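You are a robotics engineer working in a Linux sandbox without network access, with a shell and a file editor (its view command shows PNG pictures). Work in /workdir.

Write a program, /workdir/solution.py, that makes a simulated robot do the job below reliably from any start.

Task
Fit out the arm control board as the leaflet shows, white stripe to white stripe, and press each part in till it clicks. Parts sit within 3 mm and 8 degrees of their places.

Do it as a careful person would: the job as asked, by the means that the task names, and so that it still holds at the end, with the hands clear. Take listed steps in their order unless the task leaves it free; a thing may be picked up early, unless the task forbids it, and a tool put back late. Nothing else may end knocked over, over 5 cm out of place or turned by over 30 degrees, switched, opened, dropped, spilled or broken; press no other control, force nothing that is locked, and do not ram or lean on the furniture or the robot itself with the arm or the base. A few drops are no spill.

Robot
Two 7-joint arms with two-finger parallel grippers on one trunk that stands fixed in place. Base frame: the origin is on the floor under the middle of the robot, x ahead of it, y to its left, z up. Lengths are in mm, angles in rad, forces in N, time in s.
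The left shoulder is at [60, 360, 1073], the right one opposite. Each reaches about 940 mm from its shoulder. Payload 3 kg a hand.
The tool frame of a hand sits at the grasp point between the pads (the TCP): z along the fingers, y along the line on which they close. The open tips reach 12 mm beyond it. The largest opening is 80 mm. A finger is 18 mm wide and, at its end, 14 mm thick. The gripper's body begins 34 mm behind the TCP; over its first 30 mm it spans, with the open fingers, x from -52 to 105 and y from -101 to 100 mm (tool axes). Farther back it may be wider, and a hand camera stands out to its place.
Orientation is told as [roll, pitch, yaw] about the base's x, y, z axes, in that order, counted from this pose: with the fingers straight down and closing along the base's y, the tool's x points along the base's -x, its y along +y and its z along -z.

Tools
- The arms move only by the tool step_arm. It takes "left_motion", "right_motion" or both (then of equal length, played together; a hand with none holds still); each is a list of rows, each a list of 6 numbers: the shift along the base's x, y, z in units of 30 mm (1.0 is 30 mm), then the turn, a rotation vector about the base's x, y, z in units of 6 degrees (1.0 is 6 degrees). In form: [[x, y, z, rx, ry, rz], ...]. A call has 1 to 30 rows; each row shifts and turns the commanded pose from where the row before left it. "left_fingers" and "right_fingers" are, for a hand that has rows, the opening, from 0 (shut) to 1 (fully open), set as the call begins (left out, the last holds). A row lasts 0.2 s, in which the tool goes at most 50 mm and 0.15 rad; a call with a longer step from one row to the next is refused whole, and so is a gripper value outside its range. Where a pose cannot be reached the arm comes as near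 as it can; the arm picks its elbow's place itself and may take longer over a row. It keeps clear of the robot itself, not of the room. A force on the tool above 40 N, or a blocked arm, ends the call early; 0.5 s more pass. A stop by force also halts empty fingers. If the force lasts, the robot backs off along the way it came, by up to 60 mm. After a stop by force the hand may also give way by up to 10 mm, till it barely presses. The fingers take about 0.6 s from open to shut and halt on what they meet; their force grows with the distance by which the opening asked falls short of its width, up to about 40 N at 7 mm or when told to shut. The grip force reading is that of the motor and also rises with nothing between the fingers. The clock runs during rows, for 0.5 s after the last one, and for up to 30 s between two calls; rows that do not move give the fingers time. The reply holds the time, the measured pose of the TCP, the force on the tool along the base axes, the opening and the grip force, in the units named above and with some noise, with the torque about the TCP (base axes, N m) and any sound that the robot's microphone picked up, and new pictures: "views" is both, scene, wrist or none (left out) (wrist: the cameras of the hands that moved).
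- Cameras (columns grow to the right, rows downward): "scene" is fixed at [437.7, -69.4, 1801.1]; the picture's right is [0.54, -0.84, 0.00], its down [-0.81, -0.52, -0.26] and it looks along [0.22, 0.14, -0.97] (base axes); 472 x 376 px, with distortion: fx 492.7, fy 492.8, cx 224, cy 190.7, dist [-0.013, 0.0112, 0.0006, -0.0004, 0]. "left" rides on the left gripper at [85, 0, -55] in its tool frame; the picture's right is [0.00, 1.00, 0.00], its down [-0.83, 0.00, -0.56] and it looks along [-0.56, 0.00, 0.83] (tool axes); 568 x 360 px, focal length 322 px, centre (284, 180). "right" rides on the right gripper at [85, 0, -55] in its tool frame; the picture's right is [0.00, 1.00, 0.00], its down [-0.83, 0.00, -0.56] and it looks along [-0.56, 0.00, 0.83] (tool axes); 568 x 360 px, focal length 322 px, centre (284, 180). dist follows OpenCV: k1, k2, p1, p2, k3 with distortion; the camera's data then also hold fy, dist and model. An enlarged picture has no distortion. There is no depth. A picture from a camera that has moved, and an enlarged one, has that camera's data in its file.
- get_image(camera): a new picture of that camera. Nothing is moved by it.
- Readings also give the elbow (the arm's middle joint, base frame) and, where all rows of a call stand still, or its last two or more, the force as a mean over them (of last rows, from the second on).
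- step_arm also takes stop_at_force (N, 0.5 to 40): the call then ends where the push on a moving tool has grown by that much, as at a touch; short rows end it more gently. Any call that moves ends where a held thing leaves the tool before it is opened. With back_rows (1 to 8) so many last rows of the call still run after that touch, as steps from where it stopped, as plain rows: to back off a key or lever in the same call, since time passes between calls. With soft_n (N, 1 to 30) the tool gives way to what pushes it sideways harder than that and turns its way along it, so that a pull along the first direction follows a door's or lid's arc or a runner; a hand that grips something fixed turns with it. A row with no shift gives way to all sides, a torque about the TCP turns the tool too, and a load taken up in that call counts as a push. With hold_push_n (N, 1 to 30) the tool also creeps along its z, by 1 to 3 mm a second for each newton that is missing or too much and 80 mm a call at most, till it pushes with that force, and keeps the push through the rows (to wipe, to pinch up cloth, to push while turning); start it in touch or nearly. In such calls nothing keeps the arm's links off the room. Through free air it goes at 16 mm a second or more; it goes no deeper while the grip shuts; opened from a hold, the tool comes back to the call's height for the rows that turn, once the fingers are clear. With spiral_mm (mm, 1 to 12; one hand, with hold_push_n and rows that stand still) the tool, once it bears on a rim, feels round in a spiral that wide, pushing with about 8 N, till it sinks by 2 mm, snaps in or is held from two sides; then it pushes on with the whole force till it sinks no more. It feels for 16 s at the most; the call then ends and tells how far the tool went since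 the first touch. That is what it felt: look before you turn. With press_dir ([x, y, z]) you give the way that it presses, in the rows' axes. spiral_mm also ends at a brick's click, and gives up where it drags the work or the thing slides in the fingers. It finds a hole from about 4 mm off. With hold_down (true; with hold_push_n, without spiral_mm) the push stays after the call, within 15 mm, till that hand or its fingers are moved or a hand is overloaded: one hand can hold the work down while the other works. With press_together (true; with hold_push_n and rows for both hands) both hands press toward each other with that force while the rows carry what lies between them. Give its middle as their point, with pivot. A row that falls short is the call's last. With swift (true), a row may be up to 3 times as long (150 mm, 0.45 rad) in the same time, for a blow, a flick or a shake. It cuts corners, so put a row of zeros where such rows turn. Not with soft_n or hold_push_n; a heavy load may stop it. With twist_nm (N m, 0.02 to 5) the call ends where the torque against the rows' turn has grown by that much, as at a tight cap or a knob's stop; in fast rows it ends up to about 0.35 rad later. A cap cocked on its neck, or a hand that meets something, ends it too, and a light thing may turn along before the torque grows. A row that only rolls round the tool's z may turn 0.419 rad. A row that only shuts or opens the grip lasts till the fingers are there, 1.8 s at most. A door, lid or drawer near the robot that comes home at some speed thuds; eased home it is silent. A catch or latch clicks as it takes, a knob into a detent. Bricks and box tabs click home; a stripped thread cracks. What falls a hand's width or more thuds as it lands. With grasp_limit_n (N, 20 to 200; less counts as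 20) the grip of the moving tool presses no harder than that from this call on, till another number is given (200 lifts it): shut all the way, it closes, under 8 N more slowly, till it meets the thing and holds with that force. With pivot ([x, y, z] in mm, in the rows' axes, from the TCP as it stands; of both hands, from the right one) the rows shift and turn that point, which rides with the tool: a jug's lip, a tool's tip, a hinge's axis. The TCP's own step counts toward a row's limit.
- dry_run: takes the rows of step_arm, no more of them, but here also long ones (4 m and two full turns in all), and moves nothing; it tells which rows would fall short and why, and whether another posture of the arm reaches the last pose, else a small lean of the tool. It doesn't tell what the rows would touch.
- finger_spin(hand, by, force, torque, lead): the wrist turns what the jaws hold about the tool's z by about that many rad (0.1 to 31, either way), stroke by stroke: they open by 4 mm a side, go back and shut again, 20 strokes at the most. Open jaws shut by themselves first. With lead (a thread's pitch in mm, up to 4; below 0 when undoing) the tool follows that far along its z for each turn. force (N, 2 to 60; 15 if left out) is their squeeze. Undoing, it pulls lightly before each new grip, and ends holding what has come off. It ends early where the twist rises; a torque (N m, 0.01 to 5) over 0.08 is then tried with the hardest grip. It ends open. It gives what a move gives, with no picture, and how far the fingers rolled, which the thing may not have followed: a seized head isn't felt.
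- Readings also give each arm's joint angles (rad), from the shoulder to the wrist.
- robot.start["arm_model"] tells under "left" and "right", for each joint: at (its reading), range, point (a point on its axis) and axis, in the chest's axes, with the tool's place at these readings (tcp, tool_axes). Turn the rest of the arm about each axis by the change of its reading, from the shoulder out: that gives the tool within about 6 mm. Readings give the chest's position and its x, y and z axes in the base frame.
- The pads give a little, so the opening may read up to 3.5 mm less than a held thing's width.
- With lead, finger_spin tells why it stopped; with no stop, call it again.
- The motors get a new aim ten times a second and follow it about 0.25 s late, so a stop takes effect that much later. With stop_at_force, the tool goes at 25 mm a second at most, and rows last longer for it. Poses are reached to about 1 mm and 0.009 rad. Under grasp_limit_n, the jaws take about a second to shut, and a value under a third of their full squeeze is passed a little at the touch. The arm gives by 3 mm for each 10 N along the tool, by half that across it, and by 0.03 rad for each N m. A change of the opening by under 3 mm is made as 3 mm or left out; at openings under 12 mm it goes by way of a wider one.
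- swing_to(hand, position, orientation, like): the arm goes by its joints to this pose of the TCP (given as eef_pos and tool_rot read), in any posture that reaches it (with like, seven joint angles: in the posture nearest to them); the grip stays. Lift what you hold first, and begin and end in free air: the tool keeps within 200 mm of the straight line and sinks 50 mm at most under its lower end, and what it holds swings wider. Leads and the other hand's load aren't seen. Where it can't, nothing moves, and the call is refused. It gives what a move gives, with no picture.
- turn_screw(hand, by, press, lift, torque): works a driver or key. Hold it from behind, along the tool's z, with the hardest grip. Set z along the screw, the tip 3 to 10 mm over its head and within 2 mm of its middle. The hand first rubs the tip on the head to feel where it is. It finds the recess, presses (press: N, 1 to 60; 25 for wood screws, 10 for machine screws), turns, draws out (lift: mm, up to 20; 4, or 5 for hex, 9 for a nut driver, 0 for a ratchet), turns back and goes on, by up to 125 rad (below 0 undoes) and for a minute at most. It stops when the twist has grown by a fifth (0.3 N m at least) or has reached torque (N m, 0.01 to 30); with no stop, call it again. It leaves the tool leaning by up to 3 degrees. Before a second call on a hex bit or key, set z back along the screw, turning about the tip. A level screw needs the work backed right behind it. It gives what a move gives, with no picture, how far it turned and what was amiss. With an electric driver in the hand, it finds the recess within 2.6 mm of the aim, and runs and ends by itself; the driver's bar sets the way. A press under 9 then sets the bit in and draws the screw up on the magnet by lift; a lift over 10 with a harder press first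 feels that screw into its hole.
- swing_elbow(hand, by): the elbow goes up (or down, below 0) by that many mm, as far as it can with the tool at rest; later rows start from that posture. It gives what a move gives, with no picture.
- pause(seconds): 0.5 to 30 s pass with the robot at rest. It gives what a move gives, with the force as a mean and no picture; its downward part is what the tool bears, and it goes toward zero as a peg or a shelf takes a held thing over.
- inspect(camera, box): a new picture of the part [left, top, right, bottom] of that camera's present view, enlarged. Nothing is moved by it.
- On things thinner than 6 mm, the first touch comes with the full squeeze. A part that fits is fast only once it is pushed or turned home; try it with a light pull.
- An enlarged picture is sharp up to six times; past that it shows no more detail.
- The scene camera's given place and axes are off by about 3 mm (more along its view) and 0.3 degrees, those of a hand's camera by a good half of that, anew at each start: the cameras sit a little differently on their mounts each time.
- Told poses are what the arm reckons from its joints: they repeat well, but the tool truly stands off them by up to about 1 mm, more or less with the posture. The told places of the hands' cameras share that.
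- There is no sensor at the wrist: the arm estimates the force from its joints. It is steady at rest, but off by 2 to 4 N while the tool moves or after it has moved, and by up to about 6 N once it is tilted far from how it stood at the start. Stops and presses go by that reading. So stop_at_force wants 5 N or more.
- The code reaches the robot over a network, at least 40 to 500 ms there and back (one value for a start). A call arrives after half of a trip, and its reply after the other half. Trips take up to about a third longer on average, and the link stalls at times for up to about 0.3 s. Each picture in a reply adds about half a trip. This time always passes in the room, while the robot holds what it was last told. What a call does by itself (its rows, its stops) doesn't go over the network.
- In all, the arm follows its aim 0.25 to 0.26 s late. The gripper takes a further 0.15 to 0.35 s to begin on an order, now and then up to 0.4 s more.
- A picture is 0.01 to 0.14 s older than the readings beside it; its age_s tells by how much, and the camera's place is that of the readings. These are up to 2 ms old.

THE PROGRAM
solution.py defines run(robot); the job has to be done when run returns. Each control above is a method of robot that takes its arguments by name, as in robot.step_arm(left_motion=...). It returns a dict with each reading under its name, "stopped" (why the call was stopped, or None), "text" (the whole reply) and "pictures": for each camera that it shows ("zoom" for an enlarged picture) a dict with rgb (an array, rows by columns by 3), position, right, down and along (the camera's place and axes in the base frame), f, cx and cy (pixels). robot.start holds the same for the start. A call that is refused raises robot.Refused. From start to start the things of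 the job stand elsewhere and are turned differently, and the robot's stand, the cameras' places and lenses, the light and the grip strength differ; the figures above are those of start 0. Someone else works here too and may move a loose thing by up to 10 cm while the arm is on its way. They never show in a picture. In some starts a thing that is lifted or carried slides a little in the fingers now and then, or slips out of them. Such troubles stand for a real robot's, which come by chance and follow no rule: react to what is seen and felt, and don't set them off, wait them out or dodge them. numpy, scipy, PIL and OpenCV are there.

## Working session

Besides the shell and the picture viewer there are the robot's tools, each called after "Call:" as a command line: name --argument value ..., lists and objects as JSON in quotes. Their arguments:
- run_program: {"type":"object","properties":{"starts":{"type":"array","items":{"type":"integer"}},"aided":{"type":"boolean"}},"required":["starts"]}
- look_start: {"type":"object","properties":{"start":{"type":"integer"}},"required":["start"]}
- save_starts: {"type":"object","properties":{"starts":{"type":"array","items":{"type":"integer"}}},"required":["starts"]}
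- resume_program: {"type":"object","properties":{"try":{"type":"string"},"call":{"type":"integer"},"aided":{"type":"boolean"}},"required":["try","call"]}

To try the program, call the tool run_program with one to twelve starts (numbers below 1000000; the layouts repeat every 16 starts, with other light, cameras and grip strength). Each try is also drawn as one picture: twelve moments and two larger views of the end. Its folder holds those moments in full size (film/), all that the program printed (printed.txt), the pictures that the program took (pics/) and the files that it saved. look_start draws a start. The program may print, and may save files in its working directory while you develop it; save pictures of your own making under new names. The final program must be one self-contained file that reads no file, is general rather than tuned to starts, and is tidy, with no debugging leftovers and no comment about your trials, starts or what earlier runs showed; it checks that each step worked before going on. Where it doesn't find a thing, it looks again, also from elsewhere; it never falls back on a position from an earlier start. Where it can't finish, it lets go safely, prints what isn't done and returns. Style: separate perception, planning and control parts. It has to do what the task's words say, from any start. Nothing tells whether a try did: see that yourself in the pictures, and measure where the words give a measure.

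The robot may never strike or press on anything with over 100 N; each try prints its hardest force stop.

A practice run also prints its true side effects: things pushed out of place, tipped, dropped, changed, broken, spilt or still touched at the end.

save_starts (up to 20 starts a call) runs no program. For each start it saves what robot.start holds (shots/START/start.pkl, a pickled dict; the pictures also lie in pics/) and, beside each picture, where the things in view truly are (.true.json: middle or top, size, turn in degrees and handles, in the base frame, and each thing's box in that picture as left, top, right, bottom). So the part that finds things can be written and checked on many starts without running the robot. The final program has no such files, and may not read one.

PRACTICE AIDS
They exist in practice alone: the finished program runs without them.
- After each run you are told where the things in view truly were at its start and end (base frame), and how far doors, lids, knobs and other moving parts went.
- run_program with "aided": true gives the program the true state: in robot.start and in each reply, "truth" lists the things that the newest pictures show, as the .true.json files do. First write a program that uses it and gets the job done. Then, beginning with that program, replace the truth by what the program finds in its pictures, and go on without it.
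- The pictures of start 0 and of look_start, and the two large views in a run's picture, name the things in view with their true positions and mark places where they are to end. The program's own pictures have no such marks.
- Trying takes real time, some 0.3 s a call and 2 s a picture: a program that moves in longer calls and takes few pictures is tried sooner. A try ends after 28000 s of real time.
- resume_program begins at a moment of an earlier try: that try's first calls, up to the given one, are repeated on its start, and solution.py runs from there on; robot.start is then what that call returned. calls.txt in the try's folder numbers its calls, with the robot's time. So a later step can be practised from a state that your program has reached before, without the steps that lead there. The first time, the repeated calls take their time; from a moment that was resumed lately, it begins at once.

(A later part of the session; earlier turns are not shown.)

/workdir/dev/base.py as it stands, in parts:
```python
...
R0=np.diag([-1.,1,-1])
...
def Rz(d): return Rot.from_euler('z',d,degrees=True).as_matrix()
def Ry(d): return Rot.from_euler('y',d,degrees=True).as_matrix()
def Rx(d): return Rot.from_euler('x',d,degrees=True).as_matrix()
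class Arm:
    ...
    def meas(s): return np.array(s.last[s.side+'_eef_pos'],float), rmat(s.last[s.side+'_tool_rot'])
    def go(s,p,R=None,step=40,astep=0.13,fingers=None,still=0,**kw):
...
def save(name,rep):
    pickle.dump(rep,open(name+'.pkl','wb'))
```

```bash
cd /workdir; ls -R runs/003_start0 | head -60; cat runs/003_start0/calls.txt; cat runs/003_start0/pics/*zoom*.json; python3 -c "
from PIL import Image
import glob
fs=sorted(glob.glob('runs/003_start0/pics/*.png'))
for f in fs: print(f,Image.open(f).size)
"
```

```text
runs/003_start0:
board.pkl
calls.txt
film
film.png
leaf.pkl
pics
printed.txt
solution.py

runs/003_start0/film:
00_0s.png
01_0s.png
02_0s.png
03_7s.png
04_7s.png
05_7s.png
06_7s.png
07_7s.png
08_7s.png
09_7s.png
10_7s.png
11_7s.png

runs/003_start0/pics:
000_left.json
000_left.png
000_right.json
000_right.png
000_scene.json
000_scene.png
003_right.json
003_right.png
004_zoom.json
004_zoom.png
005_zoom.json
005_zoom.png
006_zoom.json
006_zoom.png
007_zoom.json
007_zoom.png
008_zoom.json
008_zoom.png
011_right.json
011_right.png
012_zoom.json
012_zoom.png
1 1.2 s step_arm
2 3.2 s step_arm
3 3.3 s get_image
4 3.5 s inspect
5 3.7 s inspect
6 3.9 s inspect
7 4.1 s inspect
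8 4.3 s inspect
9 6.8 s step_arm
10 7.0 s get_image
11 7.1 s inspect
{"position": [539.0, -20.6, 1024.4], "right": [-0.0026, 1.0, 0.002], "down": [0.4323, -0.0007, 0.9017], "along": [0.9017, 0.0033, -0.4323], "f": 643.8, "cx": 368.0, "cy": 360.0, "age_s": 0.029}{"position": [539.0, -20.6, 1024.4], "right": [-0.0027, 1.0, 0.0021], "down": [0.4321, -0.0007, 0.9018], "along": [0.9018, 0.0034, -0.4321], "f": 643.8, "cx": 68.0, "cy": 360.0, "age_s": 0.039}{"position": [539.0, -20.5, 1024.5], "right": [-0.0027, 1.0, 0.0022], "down": [0.432, -0.0008, 0.9019], "along": [0.9019, 0.0034, -0.432], "f": 643.8, "cx": 368.0, "cy": 60.0, "age_s": 0.05}{"position": [539.0, -20.6, 1024.5], "right": [-0.0027, 1.0, 0.0022], "down": [0.432, -0.0008, 0.9019], "along": [0.9019, 0.0034, -0.432], "f": 643.8, "cx": 68.0, "cy": 60.0, "age_s": 0.041}{"position": [437.7, -69.4, 1801.1], "right": [0.5423, -0.8402, 0.0], "down": [-0.812, -0.5241, -0.2567], "along": [0.2156, 0.1392, -0.9665], "f": 926.3, "cx": 54.6, "cy": 376.0, "age_s": 0.032}{"position": [619.3, 22.7, 1002.7], "right": [-0.0033, 1.0, 0.0028], "down": [0.9862, 0.0028, 0.1654], "along": [0.1654, 0.0033, -0.9862], "f": 445.7, "cx": 284.0, "cy": 180.0, "age_s": 0.037}runs/003_start0/pics/000_left.png (568, 360)
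runs/003_start0/pics/000_right.png (568, 360)
runs/003_start0/pics/000_scene.png (472, 376)
runs/003_start0/pics/003_right.png (568, 360)
runs/003_start0/pics/004_zoom.png (568, 360)
runs/003_start0/pics/005_zoom.png (568, 360)
runs/003_start0/pics/006_zoom.png (568, 360)
runs/003_start0/pics/007_zoom.png (568, 360)
runs/003_start0/pics/008_zoom.png (472, 376)
runs/003_start0/pics/011_right.png (568, 360)
runs/003_start0/pics/012_zoom.png (568, 360)
```

View /workdir/runs/003_start0/film.png

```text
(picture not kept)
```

```bash
cd /workdir; cat > dev/mont.py <<'E'
import sys,cv2,numpy as np
# mont.py out cols scale rot files...
out,cols,sc,rot=sys.argv[1],int(sys.argv[2]),float(sys.argv[3]),int(sys.argv[4])
ims=[cv2.imread(f) for f in sys.argv[5:]]
if rot: ims=[i[::-1,::-1] for i in ims]
ims=[cv2.resize(i,None,fx=sc,fy=sc,interpolation=cv2.INTER_CUBIC if sc>1 else cv2.INTER_AREA) for i in ims]
h=max(i.shape[0] for i in ims);w=max(i.shape[1] for i in ims)
W=np.zeros(((len(ims)+cols-1)//cols*h,cols*w,3),np.uint8)
for k,i in enumerate(ims): W[k//cols*h:k//cols*h+i.shape[0],k%cols*w:k%cols*w+i.shape[1]]=i
cv2.imwrite(out,W)
E
P=runs/003_start0/pics; python3 dev/mont.py pics/a.png 2 1.2 1 $P/007_zoom.png $P/006_zoom.png $P/005_zoom.png $P/004_zoom.png $P/003_right.png $P/012_zoom.png
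```

```text
(no output)
```

View /workdir/pics/a.png

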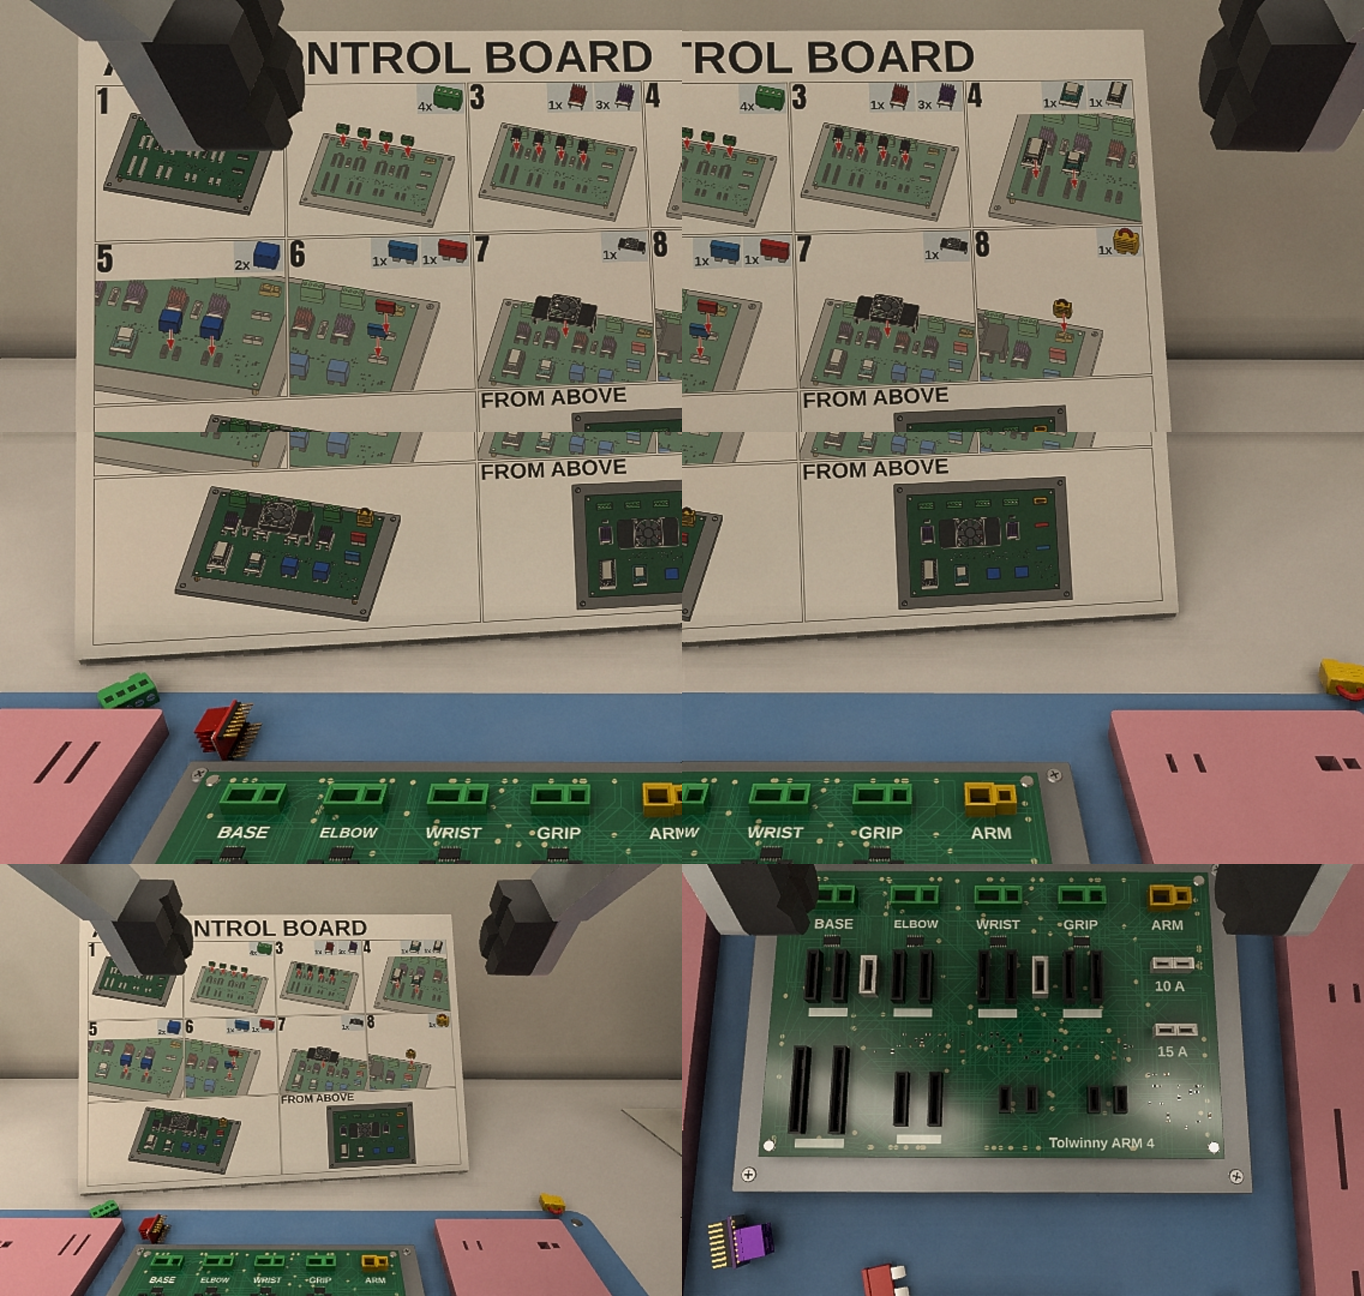

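```bash
cd /workdir; cat >> dev/base.py <<'E'
def project(pic,P):
    d=np.asarray(P,float)-pic['position']; z=d@pic['along']
    return np.stack([pic['cx']+pic['f']*(d@pic['right'])/z, pic['cy']+pic['f']*(d@pic['down'])/z],-1)
CAM_T=np.array([85.,0,-55]); CAM_R=np.array([[0,1,0],[-0.8268,0,-0.5625],[-0.5625,0,0.8268]])
def campic(arm):
    p,R=arm.meas()
    return dict(position=p+R@CAM_T,right=R@CAM_R[0],down=R@CAM_R[1],along=R@CAM_R[2],f=321.9,cx=284.,cy=180.)
def zoom(robot,arm,P,mag):
    u,v=project(campic(arm),P); w,h=284/mag,180/mag
    u=np.clip(u,w,568-w); v=np.clip(v,h,360-h)
    return robot.inspect(camera=arm.side,box=[round(u-w),round(v-h),round(u+w),round(v+h)])
def aim(P,dist,yaw,pitch):
    """tool pose so that the camera looks at P from dist; pitch = tool lean"""
    R=Rz(yaw)@Ry(pitch)@R0
    c=np.array(P,float)-dist*(R@CAM_R[2])
    return c-R@CAM_T,R
E
cat dev/base.py > solution.py; cat >> solution.py <<'E'
def run(robot):
    t0=time.time()
    L=Arm(robot,'left'); R=Arm(robot,'right')
    T=robot.start['truth']
    L.go([400,480,1050])
    R.go([640,40,1020],Ry(-30)@R0,fingers=1)
    r=robot.get_image(camera='right')
    for b in [[240,220,335,280],[160,220,255,280],[80,220,175,280],[80,150,175,210],[160,150,255,210],[240,150,335,210],[320,150,415,210]]:
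        pass
    pic=r['pictures']['right']
    for u in range(3):
      for v in range(4):
        robot.inspect(camera='right',box=[110+u*110,40+v*65,110+u*110+126,40+v*65+80])
    print(time.time()-t0)
    for t in T:
        if t['centre'][1]>160: continue
        p,Q=aim(t['centre'],190,0,10)
        R.go(p,Q)
        r=zoom(robot,R,t['centre'],5); print(t['name'],t['centre'],r['time_s'] if 'time_s' in r else r.keys())
    R.go([450,-300,1050],R0)
    for t in T:
        if t['centre'][1]<=160: continue
        p,Q=aim(t['centre'],190,0,10)
        L.go(p,Q)
        r=zoom(robot,L,t['centre'],5 if t['name']!='cooling fan' else 2); print(t['name'],t['centre'])
    print(time.time()-t0)
E
```

```text
(no output)
```

Call:
run_program --starts '[0]' --aided true

```text
start 0: the program ran to its end; ended at 44 s after 48 calls; force stops 0; side effects: none; picture: runs/004_start0/film.png
truly, at the start (base frame, mm): stepper driver middle [587.0, 150.0, 750.0], turned -78.0 degrees; motor plug middle [506.0, 241.0, 747.0], turned -32.0 degrees; stepper driver middle [474.0, 180.0, 750.0], turned -15.0 degrees; motor plug middle [823.0, 209.0, 747.0], turned -44.0 degrees; stepper driver middle [797.0, 148.0, 750.0], turned 91.0 degrees; motor plug middle [671.0, 308.0, 747.0], turned -6.0 degrees; stepper driver middle [584.0, 332.0, 750.0], turned -111.0 degrees; motor plug middle [482.0, 74.0, 747.0], turned -88.0 degrees; arming plug middle [833.0, -234.0, 747.0], turned -102.0 degrees; blade fuse middle [566.0, 84.0, 744.0], turned -167.0 degrees; blade fuse middle [550.0, -71.0, 744.0], turned 11.0 degrees; plug-in relay middle [507.0, 35.0, 754.0], turned -89.0 degrees; plug-in relay middle [531.0, 135.0, 750.0], turned 137.0 degrees; processor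 module middle [498.0, -70.0, 750.0], turned -78.0 degrees; network module middle [609.0, -256.0, 750.0], turned 99.0 degrees; cooling fan middle [490.0, 330.0, 762.0], turned 156.0 degrees
truly, at the end (base frame, mm): stepper driver middle [587.0, 150.0, 750.0], turned -78.0 degrees; motor plug middle [506.0, 241.0, 747.0], turned -32.0 degrees; stepper driver middle [474.0, 180.0, 750.0], turned -15.0 degrees; motor plug middle [823.0, 209.0, 747.0], turned -44.0 degrees; stepper driver middle [797.0, 148.0, 750.0], turned 91.0 degrees; motor plug middle [671.0, 308.0, 747.0], turned -6.0 degrees; stepper driver middle [584.0, 332.0, 750.0], turned -111.0 degrees; motor plug middle [482.0, 74.0, 747.0], turned -88.0 degrees; arming plug middle [833.0, -234.0, 747.0], turned -102.0 degrees; blade fuse middle [566.0, 84.0, 744.0], turned -167.0 degrees; blade fuse middle [550.0, -71.0, 744.0], turned 11.0 degrees; plug-in relay middle [507.0, 35.0, 754.0], turned -89.0 degrees; plug-in relay middle [531.0, 135.0, 750.0], turned 137.0 degrees; processor module middle [498.0, -70.0, 750.0], turned -78.0 degrees; network module middle [609.0, -256.0, 750.0], turned 99.0 degrees; cooling fan middle [490.0, 330.0, 762.0], turned 156.0 degrees
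5.8566975593566895
stepper driver [587.0, 150.0, 750.0] dict_keys(['stopped', 'text', '5.00 times; it has an f, cx and cy of its own', 'truth', 'pictures'])
stepper driver [797.0, 148.0, 750.0] dict_keys(['stopped', 'text', '5.00 times; it has an f, cx and cy of its own', 'truth', 'pictures'])
motor plug [482.0, 74.0, 747.0] dict_keys(['stopped', 'text', '4.98 times; it has an f, cx and cy of its own', 'truth', 'pictures'])
arming plug [833.0, -234.0, 747.0] dict_keys(['stopped', 'text', '4.98 times; it has an f, cx and cy of its own', 'truth', 'pictures'])
blade fuse [566.0, 84.0, 744.0] dict_keys(['stopped', 'text', '5.00 times; it has an f, cx and cy of its own', 'truth', 'pictures'])
blade fuse [550.0, -71.0, 744.0] dict_keys(['stopped', 'text', '5.00 times; it has an f, cx and cy of its own', 'truth', 'pictures'])
plug-in relay [507.0, 35.0, 754.0] dict_keys(['stopped', 'text', '4.98 times; it has an f, cx and cy of its own', 'truth', 'pictures'])
plug-in relay [531.0, 135.0, 750.0] dict_keys(['stopped', 'text', '4.98 times; it has an f, cx and cy of its own', 'truth', 'pictures'])
processor module [498.0, -70.0, 750.0] dict_keys(['stopped', 'text', '5.00 times; it has an f, cx and cy of its own', 'truth', 'pictures'])
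network module [609.0, -256.0, 750.0] dict_keys(['stopped', 'text', '4.98 times; it has an f, cx and cy of its own', 'truth', 'pictures'])
motor plug [506.0, 241.0, 747.0]
stepper driver [474.0, 180.0, 750.0]
motor plug [823.0, 209.0, 747.0]
motor plug [671.0, 308.0, 747.0]
stepper driver [584.0, 332.0, 750.0]
cooling fan [490.0, 330.0, 762.0]
26.913240432739258
```

```bash
cd /workdir; D=$(ls -d runs/*_start0 | tail -1); cat $D/printed.txt; ls $D/pics/*zoom.png; python3 dev/mont.py pics/a.png 3 0.85 1 $(ls $D/pics/*zoom.png | head -12 | awk '{a[NR]=$0} END{for(v=4;v>=1;v--)for(u=2;u>=0;u--)print a[u*4+v]}'); python3 dev/mont.py pics/b.png 4 0.7 1 $(ls $D/pics/*zoom.png | tail -16)
```

```text
5.8566975593566895
stepper driver [587.0, 150.0, 750.0] dict_keys(['stopped', 'text', '5.00 times; it has an f, cx and cy of its own', 'truth', 'pictures'])
stepper driver [797.0, 148.0, 750.0] dict_keys(['stopped', 'text', '5.00 times; it has an f, cx and cy of its own', 'truth', 'pictures'])
motor plug [482.0, 74.0, 747.0] dict_keys(['stopped', 'text', '4.98 times; it has an f, cx and cy of its own', 'truth', 'pictures'])
arming plug [833.0, -234.0, 747.0] dict_keys(['stopped', 'text', '4.98 times; it has an f, cx and cy of its own', 'truth', 'pictures'])
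blade fuse [566.0, 84.0, 744.0] dict_keys(['stopped', 'text', '5.00 times; it has an f, cx and cy of its own', 'truth', 'pictures'])
blade fuse [550.0, -71.0, 744.0] dict_keys(['stopped', 'text', '5.00 times; it has an f, cx and cy of its own', 'truth', 'pictures'])
plug-in relay [507.0, 35.0, 754.0] dict_keys(['stopped', 'text', '4.98 times; it has an f, cx and cy of its own', 'truth', 'pictures'])
plug-in relay [531.0, 135.0, 750.0] dict_keys(['stopped', 'text', '4.98 times; it has an f, cx and cy of its own', 'truth', 'pictures'])
processor module [498.0, -70.0, 750.0] dict_keys(['stopped', 'text', '5.00 times; it has an f, cx and cy of its own', 'truth', 'pictures'])
network module [609.0, -256.0, 750.0] dict_keys(['stopped', 'text', '4.98 times; it has an f, cx and cy of its own', 'truth', 'pictures'])
motor plug [506.0, 241.0, 747.0]
stepper driver [474.0, 180.0, 750.0]
motor plug [823.0, 209.0, 747.0]
motor plug [671.0, 308.0, 747.0]
stepper driver [584.0, 332.0, 750.0]
cooling fan [490.0, 330.0, 762.0]
26.913240432739258
runs/004_start0/pics/004_zoom.png
runs/004_start0/pics/005_zoom.png
runs/004_start0/pics/006_zoom.png
runs/004_start0/pics/007_zoom.png
runs/004_start0/pics/008_zoom.png
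runs/004_start0/pics/009_zoom.png
runs/004_start0/pics/010_zoom.png
runs/004_start0/pics/011_zoom.png
runs/004_start0/pics/012_zoom.png
runs/004_start0/pics/014_zoom.png
runs/004_start0/pics/015_zoom.png
runs/004_start0/pics/016_zoom.png
runs/004_start0/pics/018_zoom.png
runs/004_start0/pics/020_zoom.png
runs/004_start0/pics/023_zoom.png
runs/004_start0/pics/025_zoom.png
runs/004_start0/pics/028_zoom.png
runs/004_start0/pics/030_zoom.png
runs/004_start0/pics/032_zoom.png
runs/004_start0/pics/034_zoom.png
runs/004_start0/pics/037_zoom.png
runs/004_start0/pics/039_zoom.png
runs/004_start0/pics/043_zoom.png
runs/004_start0/pics/045_zoom.png
runs/004_start0/pics/047_zoom.png
runs/004_start0/pics/050_zoom.png
runs/004_start0/pics/052_zoom.png
runs/004_start0/pics/054_zoom.png
```

View /workdir/pics/a.png

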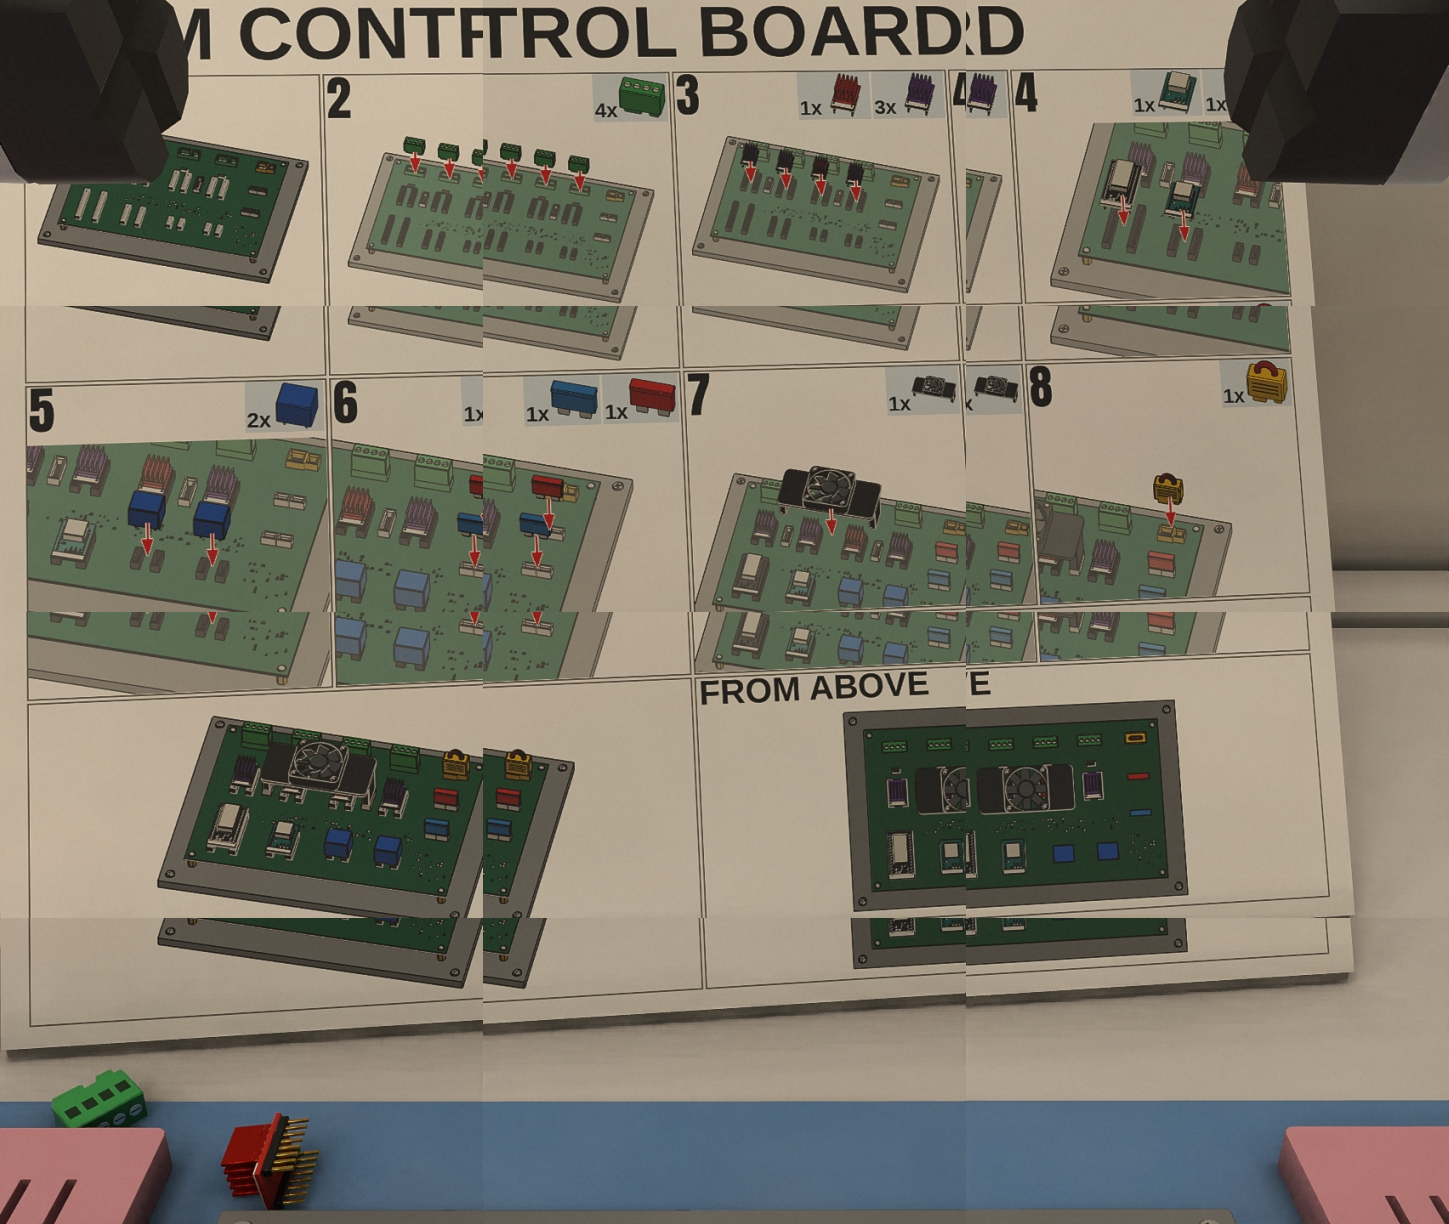

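View /workdir/pics/b.png

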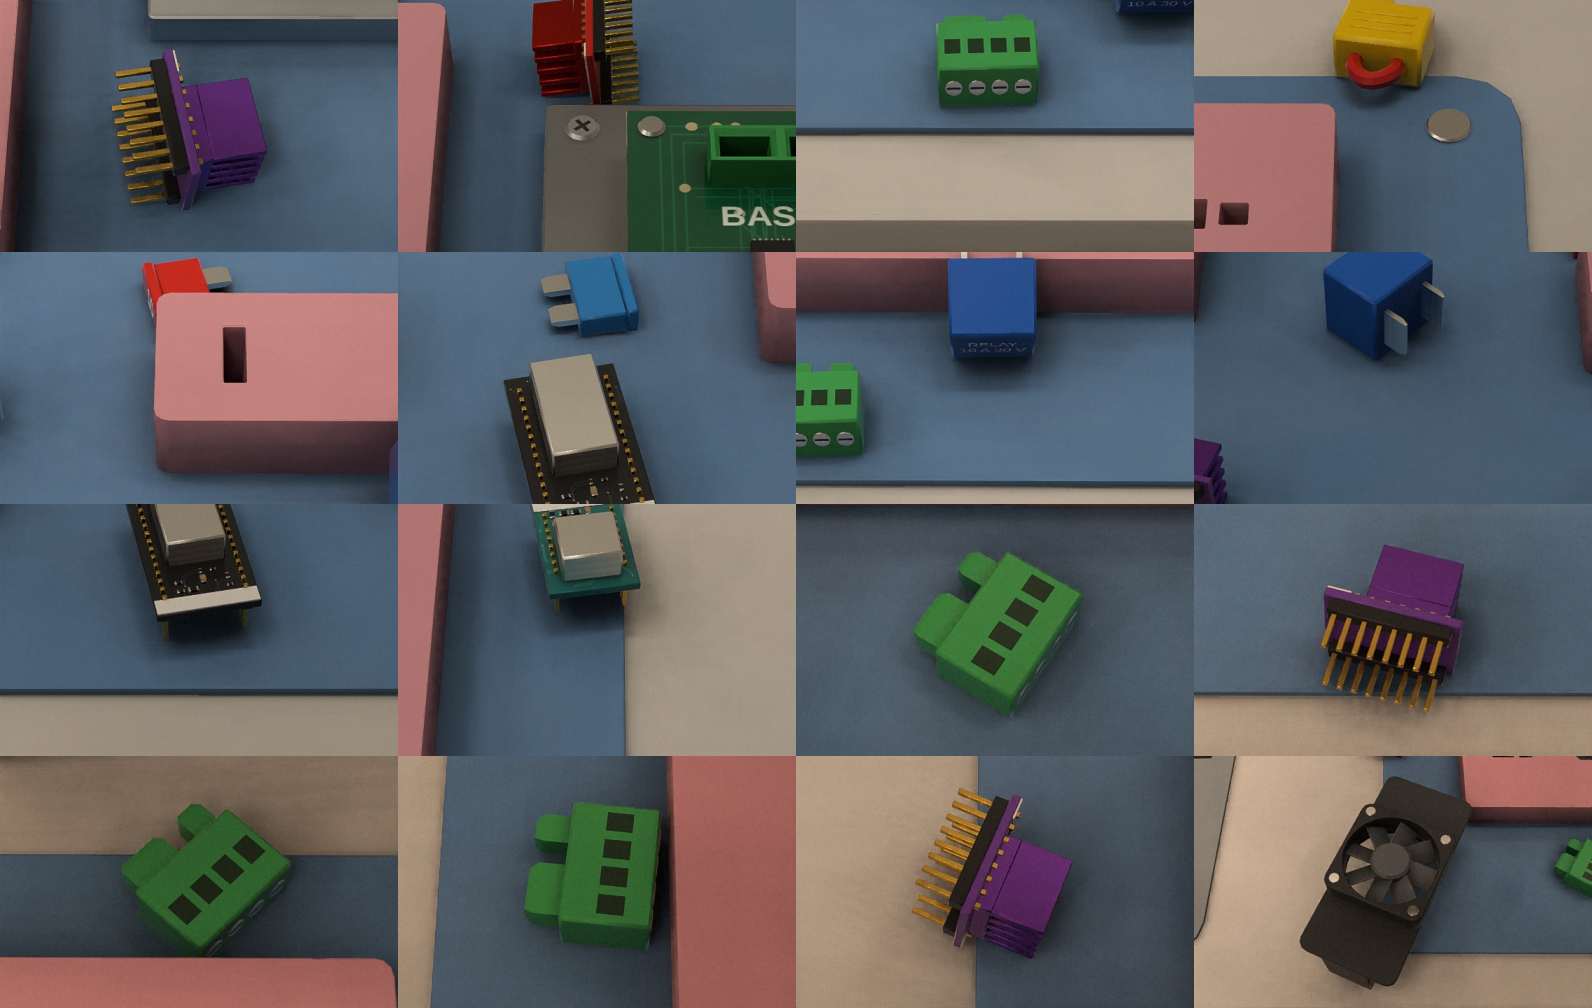

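```bash
cd /workdir; cat runs/004_start0/pics/018_zoom.json; echo; cat runs/004_start0/pics/023_zoom.json; echo;  cat runs/004_start0/pics/043_zoom.json; echo; python3 - <<'E'
exec(open('dev/base.py').read())
import json
for n,P in (('018',[587,150,750]),('023',[482,74,747]),('043',[506,241,747])):
    p={k:np.array(v) for k,v in json.load(open(f'runs/004_start0/pics/{n}_zoom.json')).items()}
    print(project(p,P), aim(P,190,0,10)[0]+aim(P,190,0,10)[1]@CAM_T)
E
which gcc g++ cc; python3 --version; cat dev/base.py > solution.py; cat >> solution.py <<'E'
def lookat(c,P,up):
    a=np.array(P,float)-c; a/=np.linalg.norm(a); r=np.cross(a,up); r/=np.linalg.norm(r); d=np.cross(a,r)
    R=np.array([r,d,a]).T@CAM_R
    U,_,V=np.linalg.svd(R); R=U@V
    return c-R@CAM_T,R
def run(robot):
    L=Arm(robot,'left'); R=Arm(robot,'right')
    L.go([450,400,1050])
    P=np.array([520,-60,1000.])
    R.go(P,R0,fingers=0.25,still=3)
    print(R.last['text'])
    # left hand points toward -y, camera looking at the right hand
    k=0
    for yaw in (0,45,90):
        R.go(P,Rz(yaw)@R0,still=3)
        p,Q=lookat(P+[0,330,20],P+[0,0,20],np.array([0,0,-1.]))
        r=L.go(p,Q,still=3); print(r['text'])
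        r=robot.get_image(camera='left'); save(f'h{k}',(r,R.last)); k+=1
        r=zoom(robot,L,P+[0,0,50],2);save(f'h{k}',(r,R.last)); k+=1
        r=zoom(robot,L,P+[0,0,10],6);save(f'h{k}',(r,R.last)); k+=1
    r=robot.get_image(camera='right'); save(f'own0',(r,R.last))
    r=zoom(robot,R,P,3); save(f'own1',(r,R.last))
    r=robot.get_image(camera='scene')
E
```

```text
{"position": [508.1, 149.2, 922.8], "right": [0.001, 1.0, -0.0002], "down": [0.9108, -0.0008, 0.4129], "along": [0.4129, -0.0007, -0.9108], "f": 1609.5, "cx": 276.5, "cy": 175.0, "age_s": 0.043}
{"position": [261.6, 73.5, 919.6], "right": [0.0016, 1.0, 0.0008], "down": [0.9103, -0.0018, 0.414], "along": [0.414, 0.0001, -0.9103], "f": 1603.8, "cx": 279.0, "cy": -536.8, "age_s": 0.053}
{"position": [428.4, 239.9, 920.7], "right": [-0.002, 1.0, 0.0009], "down": [0.9123, 0.0014, 0.4097], "along": [0.4097, 0.0016, -0.9122], "f": 1609.5, "cx": 281.5, "cy": 180.0, "age_s": 0.029}
[284.23945493 179.3410627 ] [509.02741092 150.         923.26406852]
[283.61425149 297.3299229 ] [404.02741092  74.         920.26406852]
[288.17061773 176.87928423] [428.02741092 241.         920.26406852]
Python 3.13.15which: no gcc in (/usr/local/sbin:/usr/local/bin:/usr/sbin:/usr/bin:/sbin:/bin)
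which: no g++ in (/usr/local/sbin:/usr/local/bin:/usr/sbin:/usr/bin:/sbin:/bin)
which: no cc in (/usr/local/sbin:/usr/local/bin:/usr/sbin:/usr/bin:/sbin:/bin)
```

Call:
run_program --starts '[0]'

```text
start 0: the program ran to its end; ended at 19 s after 20 calls; force stops 0; side effects: none; picture: runs/005_start0/film.png
truly, at the start (base frame, mm): stepper driver middle [587.0, 150.0, 750.0], turned -78.0 degrees; motor plug middle [506.0, 241.0, 747.0], turned -32.0 degrees; stepper driver middle [474.0, 180.0, 750.0], turned -15.0 degrees; motor plug middle [823.0, 209.0, 747.0], turned -44.0 degrees; stepper driver middle [797.0, 148.0, 750.0], turned 91.0 degrees; motor plug middle [671.0, 308.0, 747.0], turned -6.0 degrees; stepper driver middle [584.0, 332.0, 750.0], turned -111.0 degrees; motor plug middle [482.0, 74.0, 747.0], turned -88.0 degrees; arming plug middle [833.0, -234.0, 747.0], turned -102.0 degrees; blade fuse middle [566.0, 84.0, 744.0], turned -167.0 degrees; blade fuse middle [550.0, -71.0, 744.0], turned 11.0 degrees; plug-in relay middle [507.0, 35.0, 754.0], turned -89.0 degrees; plug-in relay middle [531.0, 135.0, 750.0], turned 137.0 degrees; processor module middle [498.0, -70.0, 750.0], turned -78.0 degrees; network module middle [609.0, -256.0, 750.0], turned 99.0 degrees; cooling fan middle [490.0, 330.0, 762.0], turned 156.0 degrees
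truly, at the end (base frame, mm): stepper driver middle [587.0, 150.0, 750.0], turned -78.0 degrees; motor plug middle [506.0, 241.0, 747.0], turned -32.0 degrees; stepper driver middle [474.0, 180.0, 750.0], turned -15.0 degrees; motor plug middle [823.0, 209.0, 747.0], turned -44.0 degrees; stepper driver middle [797.0, 148.0, 750.0], turned 91.0 degrees; motor plug middle [671.0, 308.0, 747.0], turned -6.0 degrees; motor plug middle [482.0, 74.0, 747.0], turned -88.0 degrees; arming plug middle [833.0, -234.0, 747.0], turned -102.0 degrees; blade fuse middle [566.0, 84.0, 744.0], turned -167.0 degrees; blade fuse middle [550.0, -71.0, 744.0], turned 11.0 degrees; plug-in relay middle [507.0, 35.0, 754.0], turned -89.0 degrees; plug-in relay middle [531.0, 135.0, 750.0], turned 137.0 degrees; processor module middle [498.0, -70.0, 750.0], turned -78.0 degrees; network module middle [609.0, -256.0, 750.0], turned 99.0 degrees; cooling fan middle [490.0, 330.0, 762.0], turned 156.0 degrees; blue roller middle [590.0, -422.0, 759.0], turned 0.0 degrees
ft_contact_force: [1.1, 2.4, -3.1]
left_mean force: [1.03, 2.22, -2.89]
left_torque: [-0.5, 0.27, -0.34]
left_gripper_width: 79.9
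left_gripper_force: 0.1
left_joint angles: [0.611, -0.155, -0.492, 2.403, 1.084, 1.075, -2.105]
left_elbow: [100.8, 379.1, 1396.1]
right_eef_pos: [520.3, -60.5, 1000.1]
right_tool_rot: [-0.002, 0.001, 0.0]
right_contact_force: [-0.1, 1.5, -0.1]
right_mean force: [-0.13, 1.45, 0.03]
right_torque: [-0.27, 0.09, 0.01]
right_gripper_width: 20.1
right_gripper_force: 0.1
right_joint angles: [0.552, 0.086, 0.026, 2.154, -0.003, 0.902, 0.578]
right_elbow: [151.9, -301.2, 1380.9]
left joints allow a turn about the tool's z of: [1.571, -4.189]
chest position: [-0.0, -0.2, 1072.9]
chest axes: [[1.0, 0.0, 0.0], [0.0, 1.0, 0.0], [0.0, 0.0, 1.0]]
time_s: 13.2
left_eef_pos: [519.9, 177.2, 1060.3]
left_tool_rot: [-0.004, -0.972, -1.566]
left_contact_force: [1.0, 2.4, -3.3]
left_mean force: [1.02, 2.41, -3.15]
left_torque: [-0.51, 0.25, -0.35]
left_gripper_width: 79.9
left_gripper_force: 0.1
left_joint angles: [0.611, -0.155, -0.492, 2.405, 1.082, 1.075, -2.105]
left_elbow: [100.8, 379.1, 1396.1]
right_eef_pos: [520.2, -60.3, 1000.1]
right_tool_rot: [0.0, 0.002, 0.784]
right_contact_force: [-1.8, 2.0, 0.2]
right_mean force: [-1.74, 2.03, 0.16]
right_torque: [-0.1, -0.32, 0.13]
right_gripper_width: 20.1
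right_gripper_force: 0.1
right_joint angles: [0.513, 0.086, 0.065, 2.154, -0.007, 0.904, -0.201]
right_elbow: [152.9, -302.1, 1381.1]
left joints allow a turn about the tool's z of: [1.571, -4.189]
chest position: [-0.0, -0.2, 1072.9]
chest axes: [[1.0, 0.0, 0.0], [0.0, 1.0, 0.0], [0.0, 0.0, 1.0]]
time_s: 17.9
left_eef_pos: [519.9, 177.2, 1060.3]
left_tool_rot: [-0.004, -0.972, -1.566]
left_contact_force: [1.0, 2.4, -3.2]
left_mean force: [0.99, 2.4, -3.11]
left_torque: [-0.5, 0.26, -0.32]
left_gripper_width: 79.9
left_gripper_force: 0.0
left_joint angles: [0.611, -0.155, -0.492, 2.405, 1.082, 1.075, -2.105]
left_elbow: [100.8, 379.1, 1396.1]
right_eef_pos: [520.1, -60.1, 1000.1]
right_tool_rot: [0.0, 0.004, 1.567]
right_contact_force: [-0.9, -0.3, -1.1]
right_mean force: [-0.88, -0.24, -1.11]
right_torque: [0.21, -0.07, -0.01]
right_gripper_width: 20.1
right_gripper_force: 0.0
right_joint angles: [0.476, 0.087, 0.103, 2.154, -0.014, 0.904, -0.979]
right_elbow: [152.9, -302.1, 1381.1]
left joints allow a turn about the tool's z of: [1.571, -4.189]
chest position: [-0.0, -0.2, 1072.9]
chest axes: [[1.0, 0.0, 0.0], [0.0, 1.0, 0.0], [0.0, 0.0, 1.0]]
```

```bash
cd /workdir; D=$(ls -d runs/*_start0 | tail -1); python3 dev/mont.py pics/a.png 3 0.9 1 $(ls $D/pics/*.png | tail -12)
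```

```text
(no output)
```

View /workdir/pics/a.png

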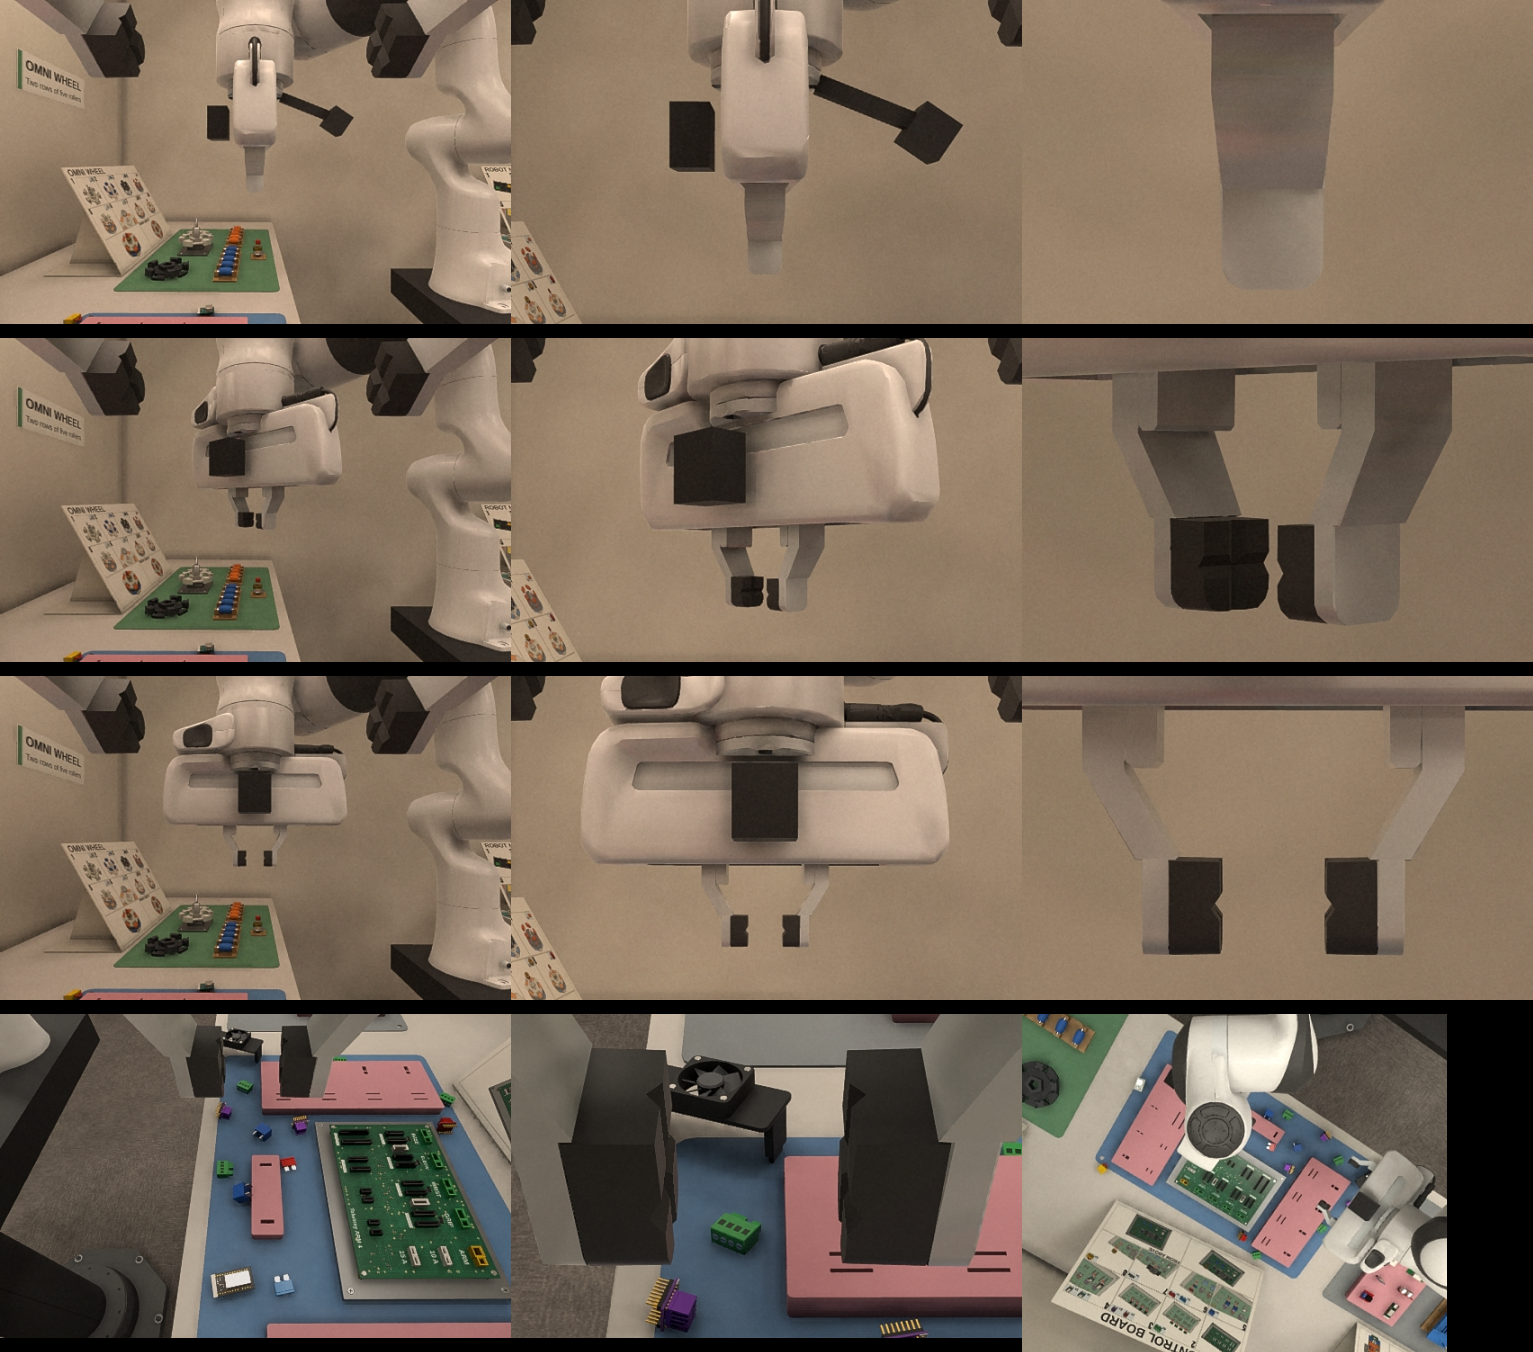

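```bash
cd /workdir; cat dev/base.py > solution.py; cat >> solution.py <<'E'
def short(r,side):
    return (r['stopped'], r[side+'_eef_pos'], r[side+'_tool_rot'], r[side+'_contact_force'], r[side+'_joint angles'])
def run(robot):
    L=Arm(robot,'left'); R=Arm(robot,'right')
    P=np.array([560,0,900.])
    RL=Rx(-55)@Rz(-90)@R0   # camera down/outward
    RR=Rx(55)@Rz(-90)@R0    # camera up/inward
    print(RL,RR)
    r=robot.swing_to(hand='left',position=list(P-60*RL[:,2]),orientation=list(Rot.from_matrix(RL@R0.T).as_euler('xyz'))); print(r['text']); L.last=r; L.p,L.R=L.meas()
    r=robot.swing_to(hand='right',position=list(P-90*RR[:,2]),orientation=list(Rot.from_matrix(RR@R0.T).as_euler('xyz'))); print(r['text']); R.last=r; R.p,R.R=R.meas()
    r=L.go(P,RL,fingers=0.25,still=3); print(short(r,'left'))
    r=robot.dry_run(right_motion=[list(RR[:,2]*10/30)+[0,0,0]]*9); print(r)
    for d in (60,40,30,25,22,20,18):
        r=R.go(P-d*RR[:,2],RR,fingers=0.3,still=3,step=10); print(d,P-d*RR[:,2],short(r,'right'),r['text'][:200] if 'short' in r['text'] else '')
        R.p,R.R=R.meas()
    print(r['text'])
    robot.get_image(camera='scene');robot.get_image(camera='left');robot.get_image(camera='right')
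    zoom(robot,L,P,3);zoom(robot,R,P,3)
    # close the angle
    for a in (50,45,40,35,30):
        Q=Rx(a)@Rz(-90)@R0
        r=R.go(P-22*Q[:,2],Q,still=3,step=10); print(a,P-22*Q[:,2],short(r,'right'))
        print([l for l in r['text'].split('\n') if not l.startswith(('left_','right_','chest','time'))])
        R.p,R.R=R.meas()
    robot.get_image(camera='scene')
E
```

```text
(no output)
```

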